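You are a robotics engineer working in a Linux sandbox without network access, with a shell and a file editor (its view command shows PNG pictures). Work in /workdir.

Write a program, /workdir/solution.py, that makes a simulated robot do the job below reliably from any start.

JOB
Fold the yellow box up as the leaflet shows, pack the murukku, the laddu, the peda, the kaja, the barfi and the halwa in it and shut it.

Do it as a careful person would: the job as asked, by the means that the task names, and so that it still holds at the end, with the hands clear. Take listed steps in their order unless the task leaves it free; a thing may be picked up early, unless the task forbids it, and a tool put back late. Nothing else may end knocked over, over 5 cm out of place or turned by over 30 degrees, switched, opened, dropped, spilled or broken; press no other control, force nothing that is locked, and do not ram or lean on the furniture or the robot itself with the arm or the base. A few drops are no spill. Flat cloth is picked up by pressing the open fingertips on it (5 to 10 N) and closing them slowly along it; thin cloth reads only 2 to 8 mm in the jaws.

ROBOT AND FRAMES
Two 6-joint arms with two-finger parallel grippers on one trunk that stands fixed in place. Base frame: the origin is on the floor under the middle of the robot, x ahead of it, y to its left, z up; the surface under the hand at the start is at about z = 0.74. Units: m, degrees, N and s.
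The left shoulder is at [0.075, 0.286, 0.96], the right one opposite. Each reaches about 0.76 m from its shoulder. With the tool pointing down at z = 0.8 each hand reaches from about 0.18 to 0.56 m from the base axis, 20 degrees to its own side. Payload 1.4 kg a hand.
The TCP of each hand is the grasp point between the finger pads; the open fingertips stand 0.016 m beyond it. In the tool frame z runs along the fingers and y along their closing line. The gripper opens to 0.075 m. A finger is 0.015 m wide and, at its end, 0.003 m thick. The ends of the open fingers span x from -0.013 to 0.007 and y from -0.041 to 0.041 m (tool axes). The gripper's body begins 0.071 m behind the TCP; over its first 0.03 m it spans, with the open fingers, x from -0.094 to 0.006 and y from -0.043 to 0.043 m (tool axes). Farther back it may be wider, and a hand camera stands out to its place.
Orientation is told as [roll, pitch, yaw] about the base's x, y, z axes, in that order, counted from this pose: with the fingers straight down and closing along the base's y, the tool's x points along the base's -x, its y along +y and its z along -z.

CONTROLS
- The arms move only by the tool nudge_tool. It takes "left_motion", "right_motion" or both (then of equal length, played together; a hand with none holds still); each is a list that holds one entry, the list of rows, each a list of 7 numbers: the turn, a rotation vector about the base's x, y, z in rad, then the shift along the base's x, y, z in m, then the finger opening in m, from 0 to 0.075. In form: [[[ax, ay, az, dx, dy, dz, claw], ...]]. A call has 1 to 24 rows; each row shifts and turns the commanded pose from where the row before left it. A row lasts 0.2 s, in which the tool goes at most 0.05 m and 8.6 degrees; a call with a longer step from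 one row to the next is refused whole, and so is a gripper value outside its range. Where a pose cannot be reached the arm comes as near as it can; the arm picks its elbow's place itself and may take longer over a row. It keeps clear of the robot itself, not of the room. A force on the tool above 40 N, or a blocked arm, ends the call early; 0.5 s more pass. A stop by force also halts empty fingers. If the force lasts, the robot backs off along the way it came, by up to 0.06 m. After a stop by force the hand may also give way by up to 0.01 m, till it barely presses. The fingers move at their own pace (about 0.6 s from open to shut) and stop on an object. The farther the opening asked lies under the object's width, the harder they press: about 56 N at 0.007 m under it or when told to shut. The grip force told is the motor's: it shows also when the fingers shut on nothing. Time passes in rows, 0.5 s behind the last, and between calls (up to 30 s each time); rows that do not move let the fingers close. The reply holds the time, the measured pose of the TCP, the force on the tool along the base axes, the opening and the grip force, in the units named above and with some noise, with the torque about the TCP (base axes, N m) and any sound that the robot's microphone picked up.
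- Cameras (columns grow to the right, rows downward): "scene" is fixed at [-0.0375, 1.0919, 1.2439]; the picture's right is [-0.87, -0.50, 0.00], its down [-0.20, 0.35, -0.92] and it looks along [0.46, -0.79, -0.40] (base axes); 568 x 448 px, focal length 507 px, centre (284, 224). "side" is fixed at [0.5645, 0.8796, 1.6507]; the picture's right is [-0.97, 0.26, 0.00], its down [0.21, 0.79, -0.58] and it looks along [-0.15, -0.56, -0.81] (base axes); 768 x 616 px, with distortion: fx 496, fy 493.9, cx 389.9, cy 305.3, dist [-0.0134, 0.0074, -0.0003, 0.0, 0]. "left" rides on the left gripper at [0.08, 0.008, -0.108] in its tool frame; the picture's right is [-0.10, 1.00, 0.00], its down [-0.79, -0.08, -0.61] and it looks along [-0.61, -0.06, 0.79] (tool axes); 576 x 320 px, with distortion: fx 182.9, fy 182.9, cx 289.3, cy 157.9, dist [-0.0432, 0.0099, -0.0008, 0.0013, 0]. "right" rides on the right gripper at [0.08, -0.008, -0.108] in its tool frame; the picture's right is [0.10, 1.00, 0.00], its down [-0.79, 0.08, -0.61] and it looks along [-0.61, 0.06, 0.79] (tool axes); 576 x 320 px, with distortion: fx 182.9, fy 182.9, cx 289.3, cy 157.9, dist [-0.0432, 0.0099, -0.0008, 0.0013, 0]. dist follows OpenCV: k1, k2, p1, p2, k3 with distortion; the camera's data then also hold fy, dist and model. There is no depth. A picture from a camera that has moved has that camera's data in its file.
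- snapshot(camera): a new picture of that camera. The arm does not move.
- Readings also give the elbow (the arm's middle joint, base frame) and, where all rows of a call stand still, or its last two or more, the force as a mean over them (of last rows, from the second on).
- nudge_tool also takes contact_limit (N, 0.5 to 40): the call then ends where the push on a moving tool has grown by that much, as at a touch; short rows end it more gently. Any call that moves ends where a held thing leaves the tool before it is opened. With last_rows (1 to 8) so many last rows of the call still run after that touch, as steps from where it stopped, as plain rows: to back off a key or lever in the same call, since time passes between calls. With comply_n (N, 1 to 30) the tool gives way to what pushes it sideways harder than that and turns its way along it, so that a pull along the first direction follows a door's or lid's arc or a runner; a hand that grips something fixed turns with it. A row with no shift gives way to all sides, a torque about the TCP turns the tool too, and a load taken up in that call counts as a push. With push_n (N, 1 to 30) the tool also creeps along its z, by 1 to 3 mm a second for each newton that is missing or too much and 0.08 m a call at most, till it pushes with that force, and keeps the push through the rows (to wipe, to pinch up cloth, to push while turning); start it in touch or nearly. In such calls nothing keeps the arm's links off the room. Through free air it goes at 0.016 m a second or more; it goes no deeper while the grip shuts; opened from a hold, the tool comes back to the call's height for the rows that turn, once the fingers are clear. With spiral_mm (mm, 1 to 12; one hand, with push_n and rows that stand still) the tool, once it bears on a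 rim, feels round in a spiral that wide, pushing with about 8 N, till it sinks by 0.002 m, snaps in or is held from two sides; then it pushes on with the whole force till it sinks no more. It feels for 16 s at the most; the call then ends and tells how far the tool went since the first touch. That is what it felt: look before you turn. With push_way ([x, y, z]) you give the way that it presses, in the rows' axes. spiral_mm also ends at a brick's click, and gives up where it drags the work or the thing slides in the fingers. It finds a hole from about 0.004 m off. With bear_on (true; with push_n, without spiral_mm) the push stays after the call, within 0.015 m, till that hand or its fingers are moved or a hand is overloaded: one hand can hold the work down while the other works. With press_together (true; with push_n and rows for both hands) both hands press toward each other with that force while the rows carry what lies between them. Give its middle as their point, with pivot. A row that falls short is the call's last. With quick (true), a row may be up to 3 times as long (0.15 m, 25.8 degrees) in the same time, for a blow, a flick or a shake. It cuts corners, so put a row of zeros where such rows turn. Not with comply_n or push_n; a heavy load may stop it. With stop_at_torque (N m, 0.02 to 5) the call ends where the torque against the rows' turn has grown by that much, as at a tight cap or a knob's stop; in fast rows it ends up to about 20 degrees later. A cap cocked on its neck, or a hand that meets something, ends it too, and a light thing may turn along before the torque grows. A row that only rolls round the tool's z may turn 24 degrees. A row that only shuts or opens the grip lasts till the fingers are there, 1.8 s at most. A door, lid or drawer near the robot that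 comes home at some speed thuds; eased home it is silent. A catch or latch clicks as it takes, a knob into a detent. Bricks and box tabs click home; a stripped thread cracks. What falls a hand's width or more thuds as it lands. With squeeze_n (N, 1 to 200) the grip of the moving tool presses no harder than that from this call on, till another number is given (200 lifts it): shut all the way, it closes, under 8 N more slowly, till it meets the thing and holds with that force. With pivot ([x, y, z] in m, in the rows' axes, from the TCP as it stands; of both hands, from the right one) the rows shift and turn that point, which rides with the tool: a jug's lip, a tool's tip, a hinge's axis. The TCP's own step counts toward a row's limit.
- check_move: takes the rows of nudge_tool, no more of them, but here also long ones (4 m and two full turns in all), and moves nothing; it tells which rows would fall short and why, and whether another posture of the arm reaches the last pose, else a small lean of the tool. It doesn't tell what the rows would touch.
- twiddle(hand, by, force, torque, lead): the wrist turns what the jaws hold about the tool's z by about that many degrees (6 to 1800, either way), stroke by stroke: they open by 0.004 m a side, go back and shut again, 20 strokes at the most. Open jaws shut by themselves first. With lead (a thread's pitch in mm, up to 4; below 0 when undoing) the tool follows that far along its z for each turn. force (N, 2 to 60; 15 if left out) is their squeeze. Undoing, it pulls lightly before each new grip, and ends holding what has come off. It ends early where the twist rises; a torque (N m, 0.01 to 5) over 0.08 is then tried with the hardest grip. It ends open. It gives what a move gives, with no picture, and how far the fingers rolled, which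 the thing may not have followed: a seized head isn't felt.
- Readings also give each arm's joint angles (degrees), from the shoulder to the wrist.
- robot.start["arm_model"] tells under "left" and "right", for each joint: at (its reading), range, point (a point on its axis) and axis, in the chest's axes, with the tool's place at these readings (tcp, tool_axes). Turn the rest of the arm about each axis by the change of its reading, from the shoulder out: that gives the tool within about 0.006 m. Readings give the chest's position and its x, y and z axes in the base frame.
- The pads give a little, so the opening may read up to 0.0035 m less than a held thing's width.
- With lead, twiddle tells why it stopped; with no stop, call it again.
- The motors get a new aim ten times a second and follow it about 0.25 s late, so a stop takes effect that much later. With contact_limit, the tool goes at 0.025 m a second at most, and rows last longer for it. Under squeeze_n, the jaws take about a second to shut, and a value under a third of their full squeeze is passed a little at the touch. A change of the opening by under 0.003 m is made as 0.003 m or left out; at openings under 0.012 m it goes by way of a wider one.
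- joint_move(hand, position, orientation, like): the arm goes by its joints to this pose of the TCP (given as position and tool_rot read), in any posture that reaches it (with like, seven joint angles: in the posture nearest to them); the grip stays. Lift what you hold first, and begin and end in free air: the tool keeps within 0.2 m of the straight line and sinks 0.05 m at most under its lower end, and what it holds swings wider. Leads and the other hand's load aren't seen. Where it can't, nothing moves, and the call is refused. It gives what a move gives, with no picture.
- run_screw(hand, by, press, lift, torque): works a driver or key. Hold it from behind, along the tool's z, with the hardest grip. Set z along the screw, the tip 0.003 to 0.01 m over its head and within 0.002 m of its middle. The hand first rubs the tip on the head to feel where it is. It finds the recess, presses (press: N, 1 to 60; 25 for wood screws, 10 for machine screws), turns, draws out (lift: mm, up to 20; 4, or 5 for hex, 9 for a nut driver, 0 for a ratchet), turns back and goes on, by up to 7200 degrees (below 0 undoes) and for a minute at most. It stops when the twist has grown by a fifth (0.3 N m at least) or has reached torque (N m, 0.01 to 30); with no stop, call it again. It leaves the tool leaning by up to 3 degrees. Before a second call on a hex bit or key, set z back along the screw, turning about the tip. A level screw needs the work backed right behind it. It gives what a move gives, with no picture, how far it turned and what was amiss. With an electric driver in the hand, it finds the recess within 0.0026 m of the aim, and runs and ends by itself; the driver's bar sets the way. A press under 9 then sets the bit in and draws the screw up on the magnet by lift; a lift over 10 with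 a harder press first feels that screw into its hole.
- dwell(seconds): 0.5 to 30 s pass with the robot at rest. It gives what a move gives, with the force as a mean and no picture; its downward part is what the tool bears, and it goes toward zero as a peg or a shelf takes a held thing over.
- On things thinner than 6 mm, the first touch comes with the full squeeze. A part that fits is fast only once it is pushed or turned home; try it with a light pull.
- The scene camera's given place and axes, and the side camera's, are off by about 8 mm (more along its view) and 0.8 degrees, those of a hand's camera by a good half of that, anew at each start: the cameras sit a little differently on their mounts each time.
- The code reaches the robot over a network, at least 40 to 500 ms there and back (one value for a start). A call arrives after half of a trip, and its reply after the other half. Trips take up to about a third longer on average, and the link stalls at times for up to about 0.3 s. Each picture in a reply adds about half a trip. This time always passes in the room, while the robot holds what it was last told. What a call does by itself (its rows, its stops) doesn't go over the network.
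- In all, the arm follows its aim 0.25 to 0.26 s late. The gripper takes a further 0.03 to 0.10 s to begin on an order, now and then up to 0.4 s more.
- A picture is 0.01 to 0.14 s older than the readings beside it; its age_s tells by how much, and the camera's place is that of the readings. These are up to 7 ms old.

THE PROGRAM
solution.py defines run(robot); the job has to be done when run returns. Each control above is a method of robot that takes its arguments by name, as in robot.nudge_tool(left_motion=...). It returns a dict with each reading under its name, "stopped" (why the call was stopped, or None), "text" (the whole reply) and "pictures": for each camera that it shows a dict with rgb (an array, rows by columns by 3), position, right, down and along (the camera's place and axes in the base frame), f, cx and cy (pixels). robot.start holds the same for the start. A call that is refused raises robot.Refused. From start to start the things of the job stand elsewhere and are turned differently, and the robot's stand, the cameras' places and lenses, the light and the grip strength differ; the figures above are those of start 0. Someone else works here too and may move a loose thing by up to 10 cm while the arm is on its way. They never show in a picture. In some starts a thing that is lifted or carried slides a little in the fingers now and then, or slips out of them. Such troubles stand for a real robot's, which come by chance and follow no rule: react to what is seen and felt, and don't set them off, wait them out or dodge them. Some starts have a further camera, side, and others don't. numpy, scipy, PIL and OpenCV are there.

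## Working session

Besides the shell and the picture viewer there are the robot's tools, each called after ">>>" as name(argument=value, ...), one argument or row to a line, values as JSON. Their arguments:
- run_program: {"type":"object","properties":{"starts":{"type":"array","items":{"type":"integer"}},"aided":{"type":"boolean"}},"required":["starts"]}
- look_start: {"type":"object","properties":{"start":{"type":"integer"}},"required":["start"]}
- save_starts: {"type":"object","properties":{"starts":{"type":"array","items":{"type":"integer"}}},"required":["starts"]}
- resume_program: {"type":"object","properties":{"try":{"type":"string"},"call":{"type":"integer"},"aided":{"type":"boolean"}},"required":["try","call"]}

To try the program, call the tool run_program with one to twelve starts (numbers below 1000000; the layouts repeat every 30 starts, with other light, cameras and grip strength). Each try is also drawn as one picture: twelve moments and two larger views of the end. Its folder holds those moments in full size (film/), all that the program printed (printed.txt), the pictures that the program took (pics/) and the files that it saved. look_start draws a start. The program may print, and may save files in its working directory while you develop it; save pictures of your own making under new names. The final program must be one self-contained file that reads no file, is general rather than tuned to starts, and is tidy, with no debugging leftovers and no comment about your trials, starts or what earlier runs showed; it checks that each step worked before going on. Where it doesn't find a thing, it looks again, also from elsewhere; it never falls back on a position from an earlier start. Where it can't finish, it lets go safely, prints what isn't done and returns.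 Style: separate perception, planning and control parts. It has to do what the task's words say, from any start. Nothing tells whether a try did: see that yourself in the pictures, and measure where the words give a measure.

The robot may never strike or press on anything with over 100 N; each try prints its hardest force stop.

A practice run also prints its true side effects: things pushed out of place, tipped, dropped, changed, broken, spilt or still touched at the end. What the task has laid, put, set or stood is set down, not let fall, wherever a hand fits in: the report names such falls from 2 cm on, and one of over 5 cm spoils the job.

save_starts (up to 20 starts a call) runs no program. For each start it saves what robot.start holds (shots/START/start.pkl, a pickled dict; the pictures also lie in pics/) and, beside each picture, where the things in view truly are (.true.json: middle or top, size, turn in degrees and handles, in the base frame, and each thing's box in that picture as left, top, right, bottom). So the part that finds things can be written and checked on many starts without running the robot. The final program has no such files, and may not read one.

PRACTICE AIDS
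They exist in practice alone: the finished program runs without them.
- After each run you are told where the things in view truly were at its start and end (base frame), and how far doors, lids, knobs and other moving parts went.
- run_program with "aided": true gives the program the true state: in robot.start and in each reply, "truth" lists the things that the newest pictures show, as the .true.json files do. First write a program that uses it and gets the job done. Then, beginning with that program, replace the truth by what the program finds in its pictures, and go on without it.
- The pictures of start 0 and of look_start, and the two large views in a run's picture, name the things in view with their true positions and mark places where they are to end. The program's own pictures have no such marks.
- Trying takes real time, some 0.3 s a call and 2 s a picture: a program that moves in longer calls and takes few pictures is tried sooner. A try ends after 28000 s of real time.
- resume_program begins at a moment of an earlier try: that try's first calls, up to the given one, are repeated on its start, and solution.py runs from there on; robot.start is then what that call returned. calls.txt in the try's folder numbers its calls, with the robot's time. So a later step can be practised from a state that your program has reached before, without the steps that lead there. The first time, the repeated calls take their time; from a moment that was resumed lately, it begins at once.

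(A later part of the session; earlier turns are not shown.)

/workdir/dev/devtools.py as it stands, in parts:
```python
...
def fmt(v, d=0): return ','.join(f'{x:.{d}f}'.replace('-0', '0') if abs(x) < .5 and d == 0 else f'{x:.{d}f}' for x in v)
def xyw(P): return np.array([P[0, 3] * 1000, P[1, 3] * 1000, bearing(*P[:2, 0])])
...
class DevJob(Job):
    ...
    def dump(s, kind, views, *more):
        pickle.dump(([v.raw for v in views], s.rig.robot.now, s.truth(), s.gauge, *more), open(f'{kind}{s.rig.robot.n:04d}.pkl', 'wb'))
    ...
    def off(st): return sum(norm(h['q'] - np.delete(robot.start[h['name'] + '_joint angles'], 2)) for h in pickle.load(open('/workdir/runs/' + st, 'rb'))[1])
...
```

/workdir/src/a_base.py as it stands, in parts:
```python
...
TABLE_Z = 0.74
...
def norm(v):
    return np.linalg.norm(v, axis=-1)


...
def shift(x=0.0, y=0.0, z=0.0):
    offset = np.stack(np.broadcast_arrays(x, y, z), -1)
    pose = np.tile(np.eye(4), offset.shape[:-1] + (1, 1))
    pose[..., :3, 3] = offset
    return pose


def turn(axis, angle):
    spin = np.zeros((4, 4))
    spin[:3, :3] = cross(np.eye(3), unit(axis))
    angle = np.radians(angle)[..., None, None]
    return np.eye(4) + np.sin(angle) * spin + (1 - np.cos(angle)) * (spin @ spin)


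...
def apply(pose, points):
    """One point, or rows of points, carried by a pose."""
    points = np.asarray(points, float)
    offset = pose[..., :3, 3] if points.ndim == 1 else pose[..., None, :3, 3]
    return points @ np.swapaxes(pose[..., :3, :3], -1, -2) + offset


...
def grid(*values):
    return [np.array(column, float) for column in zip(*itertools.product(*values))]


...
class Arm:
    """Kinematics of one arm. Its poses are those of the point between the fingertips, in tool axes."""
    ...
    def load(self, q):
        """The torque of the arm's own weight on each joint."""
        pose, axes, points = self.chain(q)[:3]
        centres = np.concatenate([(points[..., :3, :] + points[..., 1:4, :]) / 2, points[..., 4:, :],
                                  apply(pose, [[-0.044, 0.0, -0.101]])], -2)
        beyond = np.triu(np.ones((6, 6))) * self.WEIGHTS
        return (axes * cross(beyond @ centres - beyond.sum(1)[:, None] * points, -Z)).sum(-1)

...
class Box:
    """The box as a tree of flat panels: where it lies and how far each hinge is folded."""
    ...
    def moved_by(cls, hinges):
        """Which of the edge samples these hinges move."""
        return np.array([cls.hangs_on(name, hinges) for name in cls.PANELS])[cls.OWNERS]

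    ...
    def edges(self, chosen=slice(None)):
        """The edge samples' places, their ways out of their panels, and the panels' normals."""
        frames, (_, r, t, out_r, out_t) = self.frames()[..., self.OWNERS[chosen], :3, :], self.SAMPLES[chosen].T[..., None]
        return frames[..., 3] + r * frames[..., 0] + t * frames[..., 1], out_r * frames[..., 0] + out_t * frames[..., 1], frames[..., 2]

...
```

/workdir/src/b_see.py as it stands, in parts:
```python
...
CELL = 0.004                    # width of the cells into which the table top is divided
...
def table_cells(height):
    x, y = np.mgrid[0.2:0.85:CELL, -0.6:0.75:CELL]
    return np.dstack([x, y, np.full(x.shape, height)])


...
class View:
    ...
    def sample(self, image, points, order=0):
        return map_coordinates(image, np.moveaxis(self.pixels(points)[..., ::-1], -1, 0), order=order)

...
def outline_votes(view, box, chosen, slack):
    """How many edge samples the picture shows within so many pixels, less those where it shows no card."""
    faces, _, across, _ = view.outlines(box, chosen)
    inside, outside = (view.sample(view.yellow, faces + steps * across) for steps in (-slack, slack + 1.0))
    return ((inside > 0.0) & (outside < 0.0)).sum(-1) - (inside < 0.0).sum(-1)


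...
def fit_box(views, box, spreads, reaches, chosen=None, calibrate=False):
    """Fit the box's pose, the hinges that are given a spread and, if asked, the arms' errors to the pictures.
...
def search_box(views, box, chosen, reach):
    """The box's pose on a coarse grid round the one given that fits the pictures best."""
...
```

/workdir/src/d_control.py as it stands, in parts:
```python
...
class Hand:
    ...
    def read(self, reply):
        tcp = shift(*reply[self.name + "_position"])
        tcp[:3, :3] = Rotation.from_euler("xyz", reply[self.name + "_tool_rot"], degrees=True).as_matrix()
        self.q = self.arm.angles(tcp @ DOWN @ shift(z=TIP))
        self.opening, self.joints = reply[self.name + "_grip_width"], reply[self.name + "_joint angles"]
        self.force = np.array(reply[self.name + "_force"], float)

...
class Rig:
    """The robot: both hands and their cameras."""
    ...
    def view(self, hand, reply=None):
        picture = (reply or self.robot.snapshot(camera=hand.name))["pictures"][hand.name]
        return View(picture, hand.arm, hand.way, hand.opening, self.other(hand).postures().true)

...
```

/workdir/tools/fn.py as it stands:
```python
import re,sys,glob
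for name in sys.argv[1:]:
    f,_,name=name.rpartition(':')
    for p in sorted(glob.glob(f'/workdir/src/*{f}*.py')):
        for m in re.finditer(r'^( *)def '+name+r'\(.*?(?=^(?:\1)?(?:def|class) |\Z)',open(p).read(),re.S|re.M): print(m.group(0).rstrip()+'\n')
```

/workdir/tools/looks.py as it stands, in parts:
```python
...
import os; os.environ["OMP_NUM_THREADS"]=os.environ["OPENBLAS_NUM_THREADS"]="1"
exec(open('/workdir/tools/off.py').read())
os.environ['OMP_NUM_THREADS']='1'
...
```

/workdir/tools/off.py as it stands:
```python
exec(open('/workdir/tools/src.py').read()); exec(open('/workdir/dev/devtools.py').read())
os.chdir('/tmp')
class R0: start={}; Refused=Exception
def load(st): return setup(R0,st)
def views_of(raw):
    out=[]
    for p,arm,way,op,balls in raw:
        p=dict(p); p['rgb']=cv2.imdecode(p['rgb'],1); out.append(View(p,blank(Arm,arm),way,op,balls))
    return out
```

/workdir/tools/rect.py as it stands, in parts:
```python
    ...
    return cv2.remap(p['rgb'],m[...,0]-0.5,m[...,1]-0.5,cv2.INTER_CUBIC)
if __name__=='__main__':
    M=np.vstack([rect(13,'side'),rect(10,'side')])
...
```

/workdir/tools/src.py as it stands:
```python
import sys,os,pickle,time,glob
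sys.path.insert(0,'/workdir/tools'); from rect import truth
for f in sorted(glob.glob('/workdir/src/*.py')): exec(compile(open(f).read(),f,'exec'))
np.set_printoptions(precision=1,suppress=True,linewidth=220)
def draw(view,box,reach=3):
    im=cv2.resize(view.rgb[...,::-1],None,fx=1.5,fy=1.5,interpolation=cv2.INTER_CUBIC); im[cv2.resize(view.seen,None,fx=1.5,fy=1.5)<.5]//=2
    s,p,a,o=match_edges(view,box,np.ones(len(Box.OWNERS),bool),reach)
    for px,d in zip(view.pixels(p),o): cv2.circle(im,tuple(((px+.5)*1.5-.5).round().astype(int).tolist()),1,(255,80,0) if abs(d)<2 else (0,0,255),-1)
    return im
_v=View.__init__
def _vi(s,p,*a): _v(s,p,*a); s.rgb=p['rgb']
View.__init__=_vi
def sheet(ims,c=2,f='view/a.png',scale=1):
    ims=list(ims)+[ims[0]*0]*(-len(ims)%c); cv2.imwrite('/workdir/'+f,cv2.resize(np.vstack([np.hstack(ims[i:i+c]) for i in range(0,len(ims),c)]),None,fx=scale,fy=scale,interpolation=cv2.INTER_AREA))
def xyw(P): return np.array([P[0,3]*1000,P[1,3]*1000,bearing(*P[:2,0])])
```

View /workdir/view/a.png

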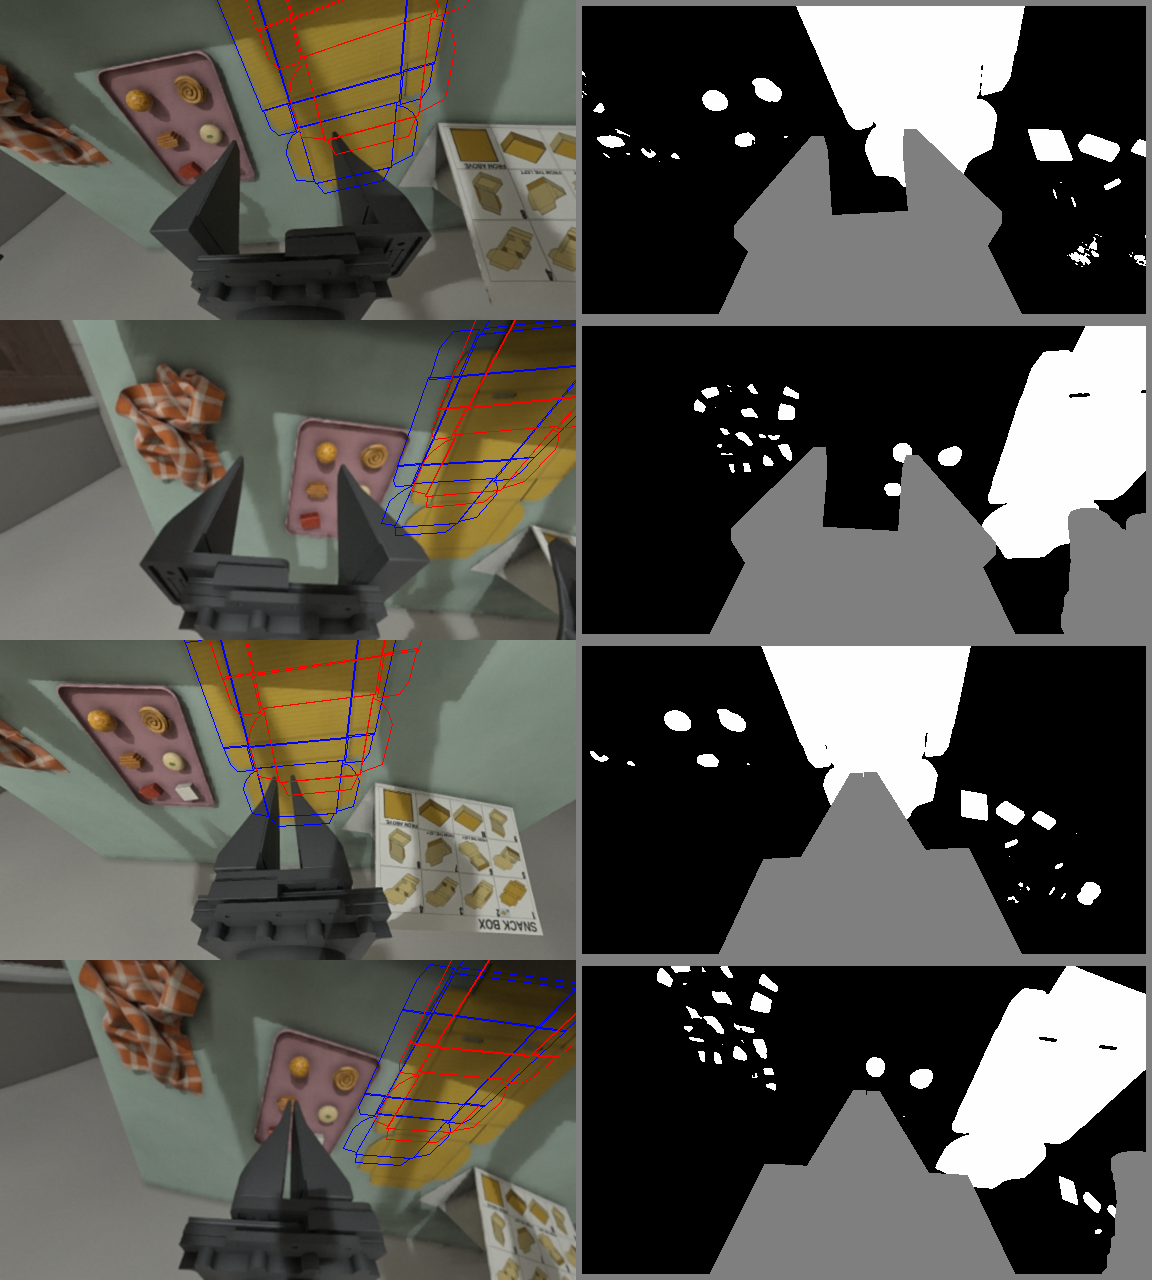

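```bash
cd /workdir && ls runs/091_start90 runs/091_start90/pics | head -20; ls runs/093_start102/pics | head; ls shots/24 shots/24/pics; python3 - <<'E'
import pickle,json
s=pickle.load(open('/workdir/shots/24/start.pkl','rb')); print(s.keys())
print(open('/workdir/shots/24/pics/'+sorted(__import__('os').listdir('/workdir/shots/24/pics'))[2]).read()[:600])
E
python3 tools/fn.py d_control.py:view; python3 tools/fn.py views; grep -n "class Rig" -A28 src/d_control.py
```

```text
runs/091_start90:
calls.txt
film.png
printed.txt
solution.py
000_left.json
000_left.png
000_right.json
000_right.png
000_scene.json
000_scene.png
000_side.json
000_side.png
007_left.json
007_left.png
shots/24:
pics
start.pkl

shots/24/pics:
000_left.json
000_left.png
000_left.true.json
000_right.json
000_right.png
000_right.true.json
000_scene.json
000_scene.png
000_scene.true.json
000_side.json
000_side.png
000_side.true.json
dict_keys(['stopped', 'text', 't', 'left_position', 'left_tool_rot', 'left_force', 'left_moment', 'left_grip_width', 'left_grasp_force', 'left_joint angles', 'left_elbow', 'right_position', 'right_tool_rot', 'right_force', 'right_moment', 'right_grip_width', 'right_grasp_force', 'right_joint angles', 'right_elbow', 'chest position', 'chest axes', 'pictures', 'arm_model'])
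{"time_s": 0.0, "things": [{"name": "yellow box", "centre": [0.305, 0.247, 0.741], "size": [0.193, 0.173, 0.003], "yaw": -80.0, "tilt": 0, "foot_top_z": [0.74, 0.743], "box": [284, -9, 436, 127]}, {"name": "murukku", "centre": [0.362, 0.005, 0.753], "size": [0.05, 0.05, 0.017], "yaw": -104.0, "tilt": 0, "foot_top_z": [0.744, 0.761], "box": [209, 107, 238, 131]}, {"name": "yellow box inside", "top": [0.306, 0.248, 0.743], "size": [0.166, 0.136], "yaw": -80.0}, {"name": "laddu", "centre": [0.363, -0.085, 0.761], "size": [0.037, 0.037, 0.034], "yaw": -97.0, "tilt": 0, "foot_top_z": [0.744, 0.778]
    def views(self, box, targets, wish):
        """Poses from which the cameras see their targets. The wish gives the left hand's lean, yaw and distance."""
        ahead, left, yaw, distance = grid(*(value + step * np.arange(-2, 3) for value, step in zip(wish, (10, 10, 20))),
                                          wish[3] * np.array([1.0, 1.2, 1.4]))
        costs = ((ahead - wish[0]) ** 2 + (left - wish[1]) ** 2 + (yaw - wish[2]) ** 2 / 4) / 600 + 2.0 * distance / wish[3]
        options = []
        for hand, target in zip(self.hands, targets):
            sight = hand.arm.eye[:3, 3] + np.outer(distance, unit([-0.36, 0.0, 1.0]))
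            poses = shift(*target) @ leaning(ahead, hand.side * left, hand.side * yaw) @ shift(*-sight.T)
            options.append(Options(hand, np.stack([poses, shift(z=-0.03) @ poses], 1), costs, self.blocks(box)))
        return {hand: path[0] for hand, path in best_pair([options, options[::-1]], "look").items()}

    def views(self, reply=None):
        return [self.view(hand, reply) for hand in self.hands]

116:class Rig:
117-    """The robot: both hands and their cameras."""
118-
119-    def __init__(self, robot):
120-        self.robot = robot
121-        self.hands = [Hand(name, robot.start) for name in HANDS]
122-        self.clicks = 0
123-
124-    def other(self, hand):
125-        return self.hands[hand is self.hands[0]]
126-
127-    def view(self, hand, reply=None):
128-        picture = (reply or self.robot.snapshot(camera=hand.name))["pictures"][hand.name]
129-        return View(picture, hand.arm, hand.way, hand.opening, self.other(hand).postures().true)
130-
131-    def views(self, reply=None):
132-        return [self.view(hand, reply) for hand in self.hands]
133-
134-    def play(self, rest=1, squeeze=FIRM):
135-        """Run the queued rows of one or both hands together, followed by some rows at rest."""
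136-        moving = [hand for hand in self.hands if hand.rows]
137-        count = max(len(hand.rows) for hand in moving) + rest
138-        table = np.array([hand.rows + [[0.0] * 6 + [hand.grip]] * (count - len(hand.rows)) for hand in moving])
139-        splits = np.ceil(np.maximum(norm(table[..., :3]) / 0.148, norm(table[..., 3:6]) / 0.049).max(0) + 1e-9)
140-        table[..., :6] /= splits[:, None]
141-        table = np.repeat(table, splits.astype(int), axis=1)
142-        for first in range(0, table.shape[1], 24):
143-            motions = {hand.name + "_motion": [part[first:first + 24].tolist()] for hand, part in zip(moving, table)}
144-            reply = self.robot.nudge_tool(**motions, squeeze_n=squeeze)ls: cannot access 'runs/091_start90/pics': No such file or directory
```

```bash
cd /workdir && cat > /tmp/first.py <<'E'
exec(open('/workdir/tools/off.py').read())
import json,glob,multiprocessing
def search_blank(views):
    """The pose at which the flat blank would cover most of the card that the pictures show, and least else."""
    cells = table_cells(TABLE_Z)[::3, ::3]
    card = np.clip(sum(view.sample(view.yellow, cells) for view in views), -1.0, 1.0)
    x, y, yaw = grid(np.arange(0.2, 0.6, 0.012), np.arange(-0.15, 0.4, 0.012), np.arange(-40, 41, 4))
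    poses = shift(x, y, TABLE_Z) @ turn(Z, yaw)
    inner = np.concatenate([apply(Box.FLAT[n], np.c_[np.transpose(grid(*(np.arange(a + 0.011, b, 0.024) for a, b in zip(o.min(0), o.max(0))))).reshape(-1,2), np.zeros(len(grid(*(np.arange(a + 0.011, b, 0.024) for a, b in zip(o.min(0), o.max(0))))[0]))]) for n, o in Box.OUTLINE.items() if np.ptp(o,axis=0).min()>0.02])
    P = apply(poses, inner)
    score = map_coordinates(card, np.moveaxis((P[..., :2] - cells[0, 0, :2]) / (3 * CELL), -1, 0), order=0).sum(-1)
    return Box(poses[score.argmax()])
def search_blank2(views):
    x, y, yaw = grid(np.arange(0.2, 0.6, 0.02), np.arange(-0.1, 0.4, 0.02), np.arange(-35, 36, 7))
    poses = shift(x, y, TABLE_Z) @ turn(Z, yaw)
    points, outward, _ = Box(poses).edges(slice(None, None, 5))
    score = sum(view.sample(view.yellow, points - 0.015 * outward).sum(-1) for view in views)
    return Box(poses[score.argmax()])
def fit(views, box):
    box, due, shown = fit_box(views, box, {}, (30, 24, 16, 10, 6, 4, 3, 3), calibrate=True)
    return box, shown.sum() / max(due.sum(), 100.0)
def one(job):
    n,seed=job
    start=pickle.load(open(f'/workdir/shots/{n}/start.pkl','rb'))
    T=[t for c in ('left','right','scene') for t in json.load(open(f'/workdir/shots/{n}/pics/000_{c}.true.json'))['things'] if t['name']=='yellow box'][0]
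    true=np.array([T['centre'][0]*1000,T['centre'][1]*1000,T['yaw']+90])
    class Rb: pass
    Rb.start=start; out=[]
    for how in ('old','area','area2'):
        rig=Rig(Rb); rng=np.random.default_rng(seed*1000+n)
        for h in rig.hands:
            if seed: h.arm.errors=Arm.ERROR_MEAN+Arm.ERROR_SPREAD*rng.normal(size=17)*0.7
        views=rig.views(start); t=time.time()
        b0={'old':lambda:search_box(views,Box(shift(0.4,0.1,TABLE_Z)),Box.moved_by(("floor",)),0.2),'area':lambda:search_blank(views),'area2':lambda:search_blank2(views)}[how]()
        t=time.time()-t
        b,share=fit(views,b0); out.append((xyw(b0.pose)-true,xyw(b.pose)-true,share,t))
    return n,seed,out
if __name__=='__main__':
    jobs=[(n,s) for n in list(range(30))+list(range(1000,1020)) for s in (0,1,2)]
    with multiprocessing.Pool(8) as p: R=p.map(one,jobs)
    for k,how in enumerate(('old','area','area2')):
        for seeds in ((0,),(1,2)):
            e0=np.array([norm(o[k][0][:2]) for n,s,o in R if s in seeds]); e=np.array([norm(o[k][1][:2]) for n,s,o in R if s in seeds]); a=np.array([abs(o[k][1][2]) for n,s,o in R if s in seeds]); sh=np.array([o[k][2] for n,s,o in R if s in seeds])
            print(how,seeds,'coarse',np.percentile(e0,[50,90,100]),'fit',np.percentile(e,[50,90,100]),'yaw',np.percentile(a,[50,90,100]),'>50mm',(e>50).sum(),'share<.7',(sh<.7).sum(),'t %.2f'%R[0][2][k][3])
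        print([(n,s,fmt(o[k][1]),round(o[k][2],2)) for n,s,o in R if norm(o[k][1][:2])>50])
E
nproc; export OMP_NUM_THREADS=1 OPENBLAS_NUM_THREADS=1; time python3 /tmp/first.py
```

```text
2
old (0,) coarse [ 16.9  45.2 164.6] fit [  8.2  16.8 140.6] yaw [1.  2.6 6. ] >50mm 3 share<.7 3 t 1.86
old (1, 2) coarse [ 26.  108.5 238.4] fit [  7.3  76.4 252.3] yaw [ 1.1  2.9 56.3] >50mm 11 share<.7 9 t 1.86
[(4, 1, '-125,-14,-4', 0.56), (7, 2, '-208,58,-31', 0.26), (21, 1, '-230,103,-56', 0.2), (28, 1, '-80,5,6', 0.81), (28, 2, '-76,5,6', 0.86), (1001, 0, '-110,-35,-3', 0.51), (1001, 1, '-107,-39,-3', 0.5), (1007, 1, '-173,16,-12', 0.39), (1008, 1, '-103,19,-2', 0.57), (1009, 0, '-126,-33,6', 0.6), (1010, 1, '-146,2,-2', 0.38), (1018, 0, '-139,19,1', 0.38), (1018, 1, '-228,5,2', 0.35), (1018, 2, '-103,6,6', 0.42)]
area (0,) coarse [26.6 55.5 81.9] fit [ 7.4 13.5 27.3] yaw [0.9 2.6 3.4] >50mm 0 share<.7 0 t 2.22
area (1, 2) coarse [ 29.2  75.5 132.2] fit [  6.8  16.9 139.9] yaw [1.1 2.9 4.2] >50mm 6 share<.7 5 t 2.22
[(2, 1, '-140,1,-4', 0.48), (2, 2, '-57,-2,0', 0.64), (4, 1, '-83,4,-3', 0.64), (1001, 2, '-122,-24,-3', 0.53), (1005, 2, '-53,7,2', 0.74), (1007, 1, '-71,-5,-4', 0.57)]
area2 (0,) coarse [ 19.9  49.  128.2] fit [  6.4  15.3 135.3] yaw [1.1 2.6 3.6] >50mm 2 share<.7 2 t 0.86
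area2 (1, 2) coarse [ 30.   64.1 181.2] fit [  5.9  13.7 177.6] yaw [1.  2.5 7.8] >50mm 3 share<.7 2 t 0.86
[(20, 2, '-127,-9,-4', 0.42), (28, 0, '55,-13,2', 0.55), (28, 1, '-61,6,6', 0.89), (28, 2, '-178,-4,8', 0.41), (1010, 0, '-135,4,-4', 0.4)]
real	2m12.601s
user	3m50.801s
sys	0m26.174s
```

```bash
cd /workdir && cat > /tmp/first2.py <<'E'
exec(open('/tmp/first.py').read().split('def one')[0])
from scipy.ndimage import maximum_filter
spans=np.arange(0.2, 0.6, 0.02), np.arange(-0.1, 0.4, 0.02), np.arange(-35, 36, 7)
x, y, yaw = grid(*spans); poses = shift(x, y, TABLE_Z) @ turn(Z, yaw); shape=[len(s) for s in spans]
chosen=np.arange(len(Box.OWNERS))%6==0
points, outward, _ = Box(poses).edges(chosen)
def one(job):
    n,seed=job
    start=pickle.load(open(f'/workdir/shots/{n}/start.pkl','rb'))
    T=[t for c in ('left','right','scene') for t in json.load(open(f'/workdir/shots/{n}/pics/000_{c}.true.json'))['things'] if t['name']=='yellow box'][0]
    true=np.array([T['centre'][0]*1000,T['centre'][1]*1000,T['yaw']+90])
    class Rb: pass
    Rb.start=start
    rig=Rig(Rb); rng=np.random.default_rng(seed*1000+n)
    for h in rig.hands:
        if seed: h.arm.errors=Arm.ERROR_MEAN+Arm.ERROR_SPREAD*rng.normal(size=17)*0.7
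    views=rig.views(start)
    return n,seed,true,np.array([[outline_votes(v,Box(poses),chosen,12.0),v.sample(v.yellow, points - 0.015 * outward).sum(-1),(v.sample(v.yellow, points - 0.015 * outward)<0).sum(-1)] for v in views]).reshape(2,3,*shape)
if __name__=='__main__':
    jobs=[(n,s) for n in list(range(30))+list(range(1000,1020)) for s in (0,1,2,3)]
    with multiprocessing.Pool(2) as p: R=p.map(one,jobs)
    pickle.dump(R,open('/tmp/first2.pkl','wb'))
E
export OMP_NUM_THREADS=1 OPENBLAS_NUM_THREADS=1; time python3 /tmp/first2.py
cat > /tmp/first3.py <<'E'
exec(open('/tmp/first2.py').read().split('def one')[0])
R=pickle.load(open('/tmp/first2.pkl','rb'))
for we,wa,wn in ((1,0,0),(0,1,0),(1,1,0),(1,0.5,0),(2,0.5,0),(0,1,1)):
  for size in (1,3,5,7):
    E=[]
    for n,seed,true,S in R:
        s=we*S[:,0]+wa*S[:,1]-wn*S[:,2]
        tot=maximum_filter(s,(1,size,size,min(size,3))).sum(0)+0.05*s.sum(0)
        E.append(np.abs(xyw(poses[tot.argmax()])-true))
    E=np.array(E); e=norm(E[:,:2]); print(we,wa,wn,size,np.percentile(e,[50,90,98,100]),(e>70).sum(),np.percentile(E[:,2],[50,90,100]))
E
python3 /tmp/first3.py
```

```text
real	1m17.045s
user	2m19.568s
sys	0m11.229s
Traceback (most recent call last):
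  File "/tmp/first3.py", line 1, in <module>
    exec(open('/tmp/first2.py').read().split('def one')[0])
    ~~~~^^^^^^^^^^^^^^^^^^^^^^^^^^^^^^^^^^^^^^^^^^^^^^^^^^^
  File "<string>", line 1
    exec(open('/tmp/first.py').read().split('
                                            ^
SyntaxError: unterminated string literal (detected at line 1)
```

```bash
cd /workdir && sed -i "1s/.*/exec(open('\/tmp\/first2.py').read().split('\\\\ndef one')[0])/" /tmp/first3.py && head -1 /tmp/first3.py && python3 /tmp/first3.py
```

```text
exec(open('/tmp/first2.py').read().split('\ndef one')[0])
1 0 0 1 [ 26.5 100.3 167.2 232.7] 29 [ 3. 10. 50.]
1 0 0 3 [ 26.   61.8 114.8 213.8] 13 [ 3.  9. 34.]
1 0 0 5 [ 29.3  69.7  99.3 232.7] 20 [ 3. 10. 33.]
1 0 0 7 [ 32.4  71.  101.7 232.7] 21 [ 3.   9.1 33. ]
0 1 0 1 [ 26.3  62.5 103.4 183.3] 17 [ 3.  10.1 26. ]
0 1 0 3 [26.2 52.  77.9 93.1] 6 [ 3.  8. 16.]
0 1 0 5 [ 26.5  53.8  77.  102.9] 10 [ 3.  9. 16.]
0 1 0 7 [ 26.7  71.2  93.2 108.8] 22 [ 3.   8.1 16. ]
1 1 0 1 [ 26.   64.4 148.2 188. ] 15 [ 3.  9. 26.]
1 1 0 3 [ 21.5  51.5  82.  161.3] 7 [ 3.   8.1 11. ]
1 1 0 5 [ 24.   59.   97.5 181.2] 9 [ 3.  9. 16.]
1 1 0 7 [ 26.6  63.9 101.7 181.2] 14 [ 3.  9. 11.]
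1 0.5 0 1 [ 23.6  63.3 131.6 181.3] 14 [ 3.  9. 22.]
1 0.5 0 3 [ 22.6  48.6  78.  161.3] 7 [ 3.  9. 26.]
1 0.5 0 5 [ 26.   49.1  73.5 141.3] 6 [ 3.  9. 26.]
1 0.5 0 7 [ 26.   59.7  97.6 141.3] 10 [ 3.  9. 33.]
2 0.5 0 1 [ 24.6  67.9 161.1 232.7] 20 [ 3.  9. 50.]
2 0.5 0 3 [ 23.7  52.1  77.9 144.4] 6 [ 3.5  9.  26. ]
2 0.5 0 5 [ 25.5  55.6  78.5 121.5] 9 [ 3.  9. 26.]
2 0.5 0 7 [ 26.5  61.3  85.1 111.7] 14 [ 4.  9. 33.]
0 1 1 1 [ 33.  123.3 181.4 219.3] 40 [ 3. 11. 19.]
0 1 1 3 [ 26.1  57.9 142.5 181.3] 12 [ 3.  9. 16.]
0 1 1 5 [ 26.8  63.4  97.2 183.6] 13 [ 3.  9. 16.]
0 1 1 7 [ 29.4  70.6  97.2 121.3] 21 [ 3.  8. 16.]
```

```bash
cd /workdir && sed -n 1,330p src/d_control.py
```

```text
# ======================================================================== control

FIRM, GENTLE = 45.0, 3.5    # N with which the jaws squeeze card and sweets
LEAD = 0.1                  # how far a push may put the command beyond the fingertips before the arm counts as blocked


class Hand:
    """One arm: turns wanted true poses into rows of nudge_tool, making up for the joints' friction."""

    def __init__(self, name, start):
        chest = shift(*start["chest position"])
        chest[:3, :3] = Rotation.from_matrix(np.array(start["chest axes"], float).T).as_matrix()
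        self.name, self.side = name, side_of(name)
        self.arm = Arm(start["arm_model"][name], chest)
        self.way = np.zeros(6)                                     # the way each joint last turned
        self.run = np.zeros(6)                                     # and how far it has come that way
        self.lags = []                                             # drag terms and lags seen in free air
        self.touches = [0.0]                                       # by how much the fingertips stood lower than thought
        self.variety = 0.0                                         # how much chance counts in its plans; grows with failures
        self.read(start)
        self.arm.eye = inverse(self.arm.chain(self.q)[0]) @ told_pose(start["pictures"][name])
        self.grip = float(np.clip(self.opening, 0.0, WIDE))
        self.restart()

    def restart(self):
        """Take the measured pose as the commanded one, as the robot does after a stop."""
        self.adrift = True
        self.aim = self.command = self.q                           # joint angles last wanted and commanded
        self.push = np.zeros(3)                                    # force last wanted
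        self.sent = self.arm.chain(self.q)[0] @ shift(z=-TIP)      # pose last commanded
        self.rows = []

    def read(self, reply):
        tcp = shift(*reply[self.name + "_position"])
        tcp[:3, :3] = Rotation.from_euler("xyz", reply[self.name + "_tool_rot"], degrees=True).as_matrix()
        self.q = self.arm.angles(tcp @ DOWN @ shift(z=TIP))
        self.opening, self.joints = reply[self.name + "_grip_width"], reply[self.name + "_joint angles"]
        self.force = np.array(reply[self.name + "_force"], float)

    def pose(self):
        """Where the fingertips are, with the links bent by what the motors' lag says they push."""
        lag = self.command - self.q
        band = [self.arm.drag_terms(self.q, np.full(6, way), self.push) @ self.arm.drag for way in (-1.0, 1.0)]
        torques = Arm.STIFFNESS * np.radians(lag - np.clip(lag, *band))
        return self.arm.pose(self.q - Arm.SAG * torques, self.way)

    def learn_drag(self):
        """After a move in free air, refit the friction to how far the joints trail."""
        terms = self.arm.drag_terms(self.q, self.way, self.push)
        self.lags += list(np.c_[terms, self.command - self.q - terms @ Arm.DRAG_MEAN][np.abs(self.run) > 2.0])
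        if self.lags:
            terms, lags = np.array(self.lags)[:, :-1] * Arm.DRAG_SPREAD, np.clip(np.array(self.lags)[:, -1], -2.0, 2.0)
            self.arm.drag = Arm.DRAG_MEAN + Arm.DRAG_SPREAD * np.linalg.solve(terms.T @ terms + 0.1 * np.eye(13), terms.T @ lags)

    def learn_height(self, pose):
        """While the fingertips stand on something, at this pose's height, correct the height of the arm but not of its camera."""
        before = np.median(self.touches)
        self.touches += [np.clip(before + self.tip()[2] - pose[2, 3], -0.006, 0.006)] * 2
        self.arm.errors = self.arm.errors - (np.median(self.touches) - before) * np.isin(np.arange(17), (8, 13))
        note('touch', self.name[0], round(self.touches[-1] * 1000, 1), 'tilt', round(np.degrees(np.arccos(-pose[2, 2]))))  # DEV

    def tip(self):
        return self.pose()[:3, 3]

    def holding(self):
        return self.grip == 0.0 and self.opening > 0.002

    def goal(self):
        return self.arm.pose(self.aim)

    def postures(self):
        return Postures(self.arm, self.aim, self.grip, self.push)

    def add_row(self, q, push):
        """Queue the row that takes the joints to q while the fingertips push with that force."""
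        push = push * LEAD / max(LEAD, norm((self.arm.pose(q + self.arm.give(q, push)) - self.arm.pose(q))[:3, 3]))
        self.way = np.clip(self.way + (q - self.aim + 0.2 * self.arm.give(q, push - self.push)) / 0.06, -1.0, 1.0)
        self.run = np.where(self.run * self.way >= np.abs(self.run), self.run, 0.0) + q - self.aim
        self.command = np.clip(q + self.arm.drag_terms(q, self.way, push) @ self.arm.drag + self.arm.give(q, push),
                               self.arm.limits[:, 0] + 1.2, self.arm.limits[:, 1] - 1.2)
        tcp = self.arm.chain(self.command)[0] @ shift(z=-TIP)
        self.rows.append([*np.radians(turn_between(self.sent, tcp)), *(tcp - self.sent)[:3, 3], self.grip])
        self.aim, self.sent, self.push = q, tcp, push
        self.adrift |= norm(push) > 5.0

    def to(self, pose=None, grip=None, force=np.zeros(3), step=0.03, rows=1):
        """Queue a straight move to a pose, during which the push changes evenly to the one given."""
        poses = between(self.goal(), self.goal() if pose is None else pose, step)
        path = np.vstack([self.aim, self.aim if pose is None else self.arm.solve(poses)]).clip(*self.arm.limits.T)
        before, opening, count = self.push, self.grip, max(rows, len(poses))
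        for part in np.arange(1, count + 1) / count:
            if grip is not None:
                self.grip = float(grip if pose is None else opening * (1.0 - part) + grip * part)
            q = np.array([np.interp(part, np.linspace(0.0, 1.0, len(path)), angles) for angles in path.T])
            self.add_row(q, before + (force - before) * part)
        return self

    def rise(self, height):
        return self.to(shift(z=height) @ self.goal(), step=0.015)

    def back_off(self):
        return self.to(self.goal() @ shift(z=-0.06), step=0.015)

    def parked(self):
        return shift(0.29, 0.38 * self.side, 0.95) @ leaning(15.0, 0.0, 20.0 * self.side)

    def swing(self, way):
        """Queue a move by the joints through these postures."""
        for q in way:
            count = max(np.abs(q - self.aim).max() / 7.0, norm((self.arm.pose(q) - self.goal())[:3, 3]) / 0.035)
            for step in np.linspace(self.aim, q, int(np.ceil(count - 0.01)) + 1)[1:]:
                self.add_row(step, np.zeros(3))
        return self


class Rig:
    """The robot: both hands and their cameras."""

    def __init__(self, robot):
        self.robot = robot
        self.hands = [Hand(name, robot.start) for name in HANDS]
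        self.clicks = 0

    def other(self, hand):
        return self.hands[hand is self.hands[0]]

    def view(self, hand, reply=None):
        picture = (reply or self.robot.snapshot(camera=hand.name))["pictures"][hand.name]
        return View(picture, hand.arm, hand.way, hand.opening, self.other(hand).postures().true)

    def views(self, reply=None):
        return [self.view(hand, reply) for hand in self.hands]

    def play(self, rest=1, squeeze=FIRM):
        """Run the queued rows of one or both hands together, followed by some rows at rest."""
        moving = [hand for hand in self.hands if hand.rows]
        count = max(len(hand.rows) for hand in moving) + rest
        table = np.array([hand.rows + [[0.0] * 6 + [hand.grip]] * (count - len(hand.rows)) for hand in moving])
        splits = np.ceil(np.maximum(norm(table[..., :3]) / 0.148, norm(table[..., 3:6]) / 0.049).max(0) + 1e-9)
        table[..., :6] /= splits[:, None]
        table = np.repeat(table, splits.astype(int), axis=1)
        for first in range(0, table.shape[1], 24):
            motions = {hand.name + "_motion": [part[first:first + 24].tolist()] for hand, part in zip(moving, table)}
            reply = self.robot.nudge_tool(**motions, squeeze_n=squeeze)
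            self.clicks += str(reply.get("heard")).count("click")
            if reply.get("heard"): note('heard', reply["heard"])  # DEV
            for hand in self.hands:
                hand.rows = []
                hand.read(reply)
            short = "".join(reply[key] for key in reply if "out of reach" in key)
            if reply["stopped"] or short:
                self.recover(dict(zip(moving, table[:, first:])), reply["stopped"], short)
                if not reply["stopped"] or "left the tool" in reply["stopped"]:
                    raise Hitch(reply["stopped"] or short)
                raise (Blocked if "blocked" in reply["stopped"] else Failure)(reply["stopped"])

    def push_on(self, rest=1, squeeze=FIRM):
        """Play a piece of a stroke, in which the card is meant to slide along the jaws. Tells whether the arm has kept up its push."""
        wanted = {hand: (hand.goal(), hand.push) for hand in self.hands}
        for again in (False, True):
            for hand, (goal, push) in wanted.items() if again else ():
                hand.to(goal, force=push, rows=3)
            try:
                self.play(rest, squeeze)
                return True
            except Blocked:
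                return False
            except Hitch:
                pass
        return True

    def recover(self, rows, stopped, short):
        """A stop makes the measured poses the commanded ones; a row that falls short leaves the later ones unplayed."""
        settled, last = self.robot.dwell(seconds=1.0), max(map(int, re.findall(r"row (\d+)", short)), default=24)
        for hand in self.hands:
            sent = hand.sent
            hand.read(settled)
            hand.restart()
            if not stopped:
                for row in rows.get(hand, [])[last:][::-1]:
                    sent = placed(turn_by(-np.degrees(row[:3])) @ sent, sent[:3, 3] - row[3:6])
                hand.sent = sent

    def anchor(self, hand):
        """Rows are steps from the commanded pose, so that pose is set anew wherever the robot may have changed it."""
        orientation = Rotation.from_matrix((hand.sent @ DOWN)[:3, :3]).as_euler("xyz", degrees=True)
        with contextlib.suppress(self.robot.Refused):
            reply = self.robot.joint_move(hand=hand.name, position=hand.sent[:3, 3].tolist(), orientation=orientation.tolist(), like=hand.joints)
            note('anchor', hand.name, reply['text'][:100].replace('\n', ' '))  # DEV
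            hand.read(reply)
            hand.adrift = bool(reply["stopped"])

    def bring(self, goals, blocks, squeeze=FIRM):
        """Take the hands through free air to their poses."""
        for hand in self.hands:
            if hand.adrift:
                self.anchor(hand)
        for ways in plan_moves(self.hands, goals, blocks):
            for hand, way in ways.items():
                hand.swing(way).to(rows=1 if abs(hand.grip - hand.opening) < 0.005 else max(1, 5 - len(hand.rows)))
            self.play(0, squeeze)
            for hand in ways:
                if norm(hand.arm.pose(hand.q)[:3, 3] - hand.goal()[:3, 3]) > 0.01:
                    self.anchor(hand)
                else:
                    hand.learn_drag()

    def retreat(self):
        """Stop pushing, let go and draw the hands back from the work, and apart if they are in each other's way."""
        for hand in self.hands:
            hand.to(hand.pose(), rows=2)
            if hand.opening > 0.001:
                hand.to(grip=np.clip(hand.opening + 0.02, 0.055, WIDE), rows=4)
        with contextlib.suppress(Failure):
            self.play()
        waiting = [hand for hand in self.hands if hand.tip()[2] < TABLE_Z + 0.2]
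        for apart, hand in itertools.product((0.0, 0.02, 0.04), self.hands):
            if hand in waiting:
                with contextlib.suppress(Failure):
                    hand.to(shift(0.0, apart * hand.side, apart) @ hand.goal() @ shift(z=apart - 0.06), step=0.015)
                    self.play()
                    waiting.remove(hand)


def follow(rig, hand, stroke, push, most, step, aim=0):
    """Push a flap on along a stroke, feeling out the force that it takes. Gives the index that was reached."""
    points = stroke.poses[:, :3, 3]
    along = np.r_[0.0, np.cumsum(norm(np.diff(points, axis=0)))]
    reached = stalls = 0
    for _ in range(int(3 * along[-1] / step) + 6):
        aim = np.clip(np.searchsorted(along, along[reached] + step), aim, len(points) - 1)
        hand.to(stroke.poses[aim], stroke.grips[aim], stroke.forces[aim] + push * stroke.ways[aim], rows=3)
        rig.tag = f'{aim}/{len(points) - 1} t{push:.1f}'  # DEV
        pushing = rig.push_on()
        off = norm(points - hand.tip())
        if off.min() > 0.025:
            break
        stalls = stalls + (push >= most) if along[off.argmin()] < along[reached] + 0.002 else 0
        reached = off.argmin()
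        if along[reached] > along[-1] - 0.003 or stalls > 1 or not pushing:
            break
        push = np.clip(push + 130.0 * (along[aim] - along[reached]), 0.0, most)
    return reached


def bent_to(box, name, hand):
    """The angle of a flap on whose outer face the shut fingers press."""
    corners = apply(inverse(box.frame(name, 0.0)) @ hand.pose(), [(x, y, 0.0) for x in (-0.006, 0.006) for y in (-0.004, 0.004)])
    return (bearing(corners[:, 0], corners[:, 2]) + np.degrees(CARD / 2 / norm(corners[:, ::2]))).max()


def stand(rig, poses):
    """Set shut fingers down on the card or the table."""
    for hand, pose in poses.items():
        hand.to(shift(z=0.012) @ pose, rows=3).to(pose, rows=4).to(force=-7.0 * Z, rows=4)
    rig.play()
    for hand, pose in poses.items():
        hand.learn_height(pose)


def hold_down(rig, helper, pose):
    stand(rig, {helper: pose})
    helper.to(pose, force=-HOLD * Z, rows=3)
    rig.play(0)


def let_go(rig, helper):
    helper.to(force=-5.0 * Z, rows=2).to(rows=2).rise(0.06)
    rig.play()


def slide(rig, box, target, plan):
    stand(rig, {hand: first for hand, (first, _) in plan.items()})
    for (hand, (first, last)), move in itertools.product(plan.items(), between(box.pose, target, 0.008, 2.0) @ inverse(box.pose)):
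        hand.to(move @ first, force=2.6 * unit((last - first)[:3, 3]) - 7.0 * Z)
    for _ in range(4):
        rig.play()
        short = {hand: (last[:3, 3] - hand.tip()) * [1, 1, 0] for hand, (_, last) in plan.items()}
        if max(map(norm, short.values())) < 0.005:
            break
        for hand in plan:
            hand.to(force=hand.push + 150.0 * short[hand], rows=3)
    else:
        rig.play()
    for hand in plan:
        hand.to(force=-7.0 * Z, rows=3).to(rows=2).rise(0.07)
    rig.play()


def carry(rig, box, target, plan):
    """Squeeze the sides upright between both hands and move the box along the table."""
    for hand, (aside, touch, _, _) in plan.items():
        squeeze = 3.5 * unit((touch - aside)[:3, 3])
        hand.to(aside, step=0.015).to(touch, rows=4).to(force=squeeze, rows=3)
        for move in between(box.pose, target, 0.012, 3.0) @ inverse(box.pose):
            hand.to(move @ touch, force=squeeze)
    rig.play()
    for hand, (_, _, touch, aside) in plan.items():
        hand.to(touch, rows=3).to(aside, rows=3).rise(0.05)
    rig.play()


def crease_side(rig, box, name, hand, stroke, bend):
    """Press a side that leans far over down to this angle."""
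    for push in np.arange(7.0, 24.0, 1.2):
        if bent_to(box, name, hand) > bend or hand.force[2] > 21.0:
            break
        hand.to(stroke.poses[-1], force=push * stroke.ways[-1], rows=2)
        rig.tag = f'{bent_to(box, name, hand):.0f} crease {push:.1f}'  # DEV
        rig.push_on()
    note('bent', round(bent_to(box, name, hand)), 'for', round(bend))  # DEV


def raise_side(rig, box, name, bend, plan):
    """Ratchet a side up by its edge, then bend it so far over that it springs back to upright."""
    (worker, path), (helper, (hold,)) = plan.items()
    stand(rig, {worker: path[0], helper: hold})
    level = shift(z=np.clip(worker.tip()[2] - path[0, 2, 3], -0.003, 0.003))
    box, path = box.at(level @ box.pose), level @ path
    out, first = box.frame(name, 0.0)[:3, 0], max(0.0, box.angles[name] - 2.0)
    stretch = -np.interp(worker.aim[2], (30.0, 80.0), (6.0, 0.0)) * Z      # a stretched arm rises as it pushes
    for _ in range(6):
        last = 40.0 + 2.2 * first if first < 17.0 else 125.0 if first < 55.0 else 150.0
        flat = first < 9.0
        poses, ways, forces, _ = stroke = side_stroke(box, name, path[3 if flat else -1], first, last)
        seat = path[1] if flat else poses[0]
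        down = -np.interp(first, (12.0, 20.0), (5.0, 0.0)) * Z
        forces += np.outer(np.interp(first + np.arange(len(forces)), (5.0, 30.0), (1.0, 0.0)), stretch)
        worker.to(shift(*(0.006 * out)) @ seat, force=down, step=0.008, rows=3).to(seat, force=down, rows=3)
        helper.to(hold, force=-PIN * Z, rows=len(worker.rows)).to(force=forces[0] * [-0.65, -0.65, 0.0] - PIN * Z, rows=6)
```

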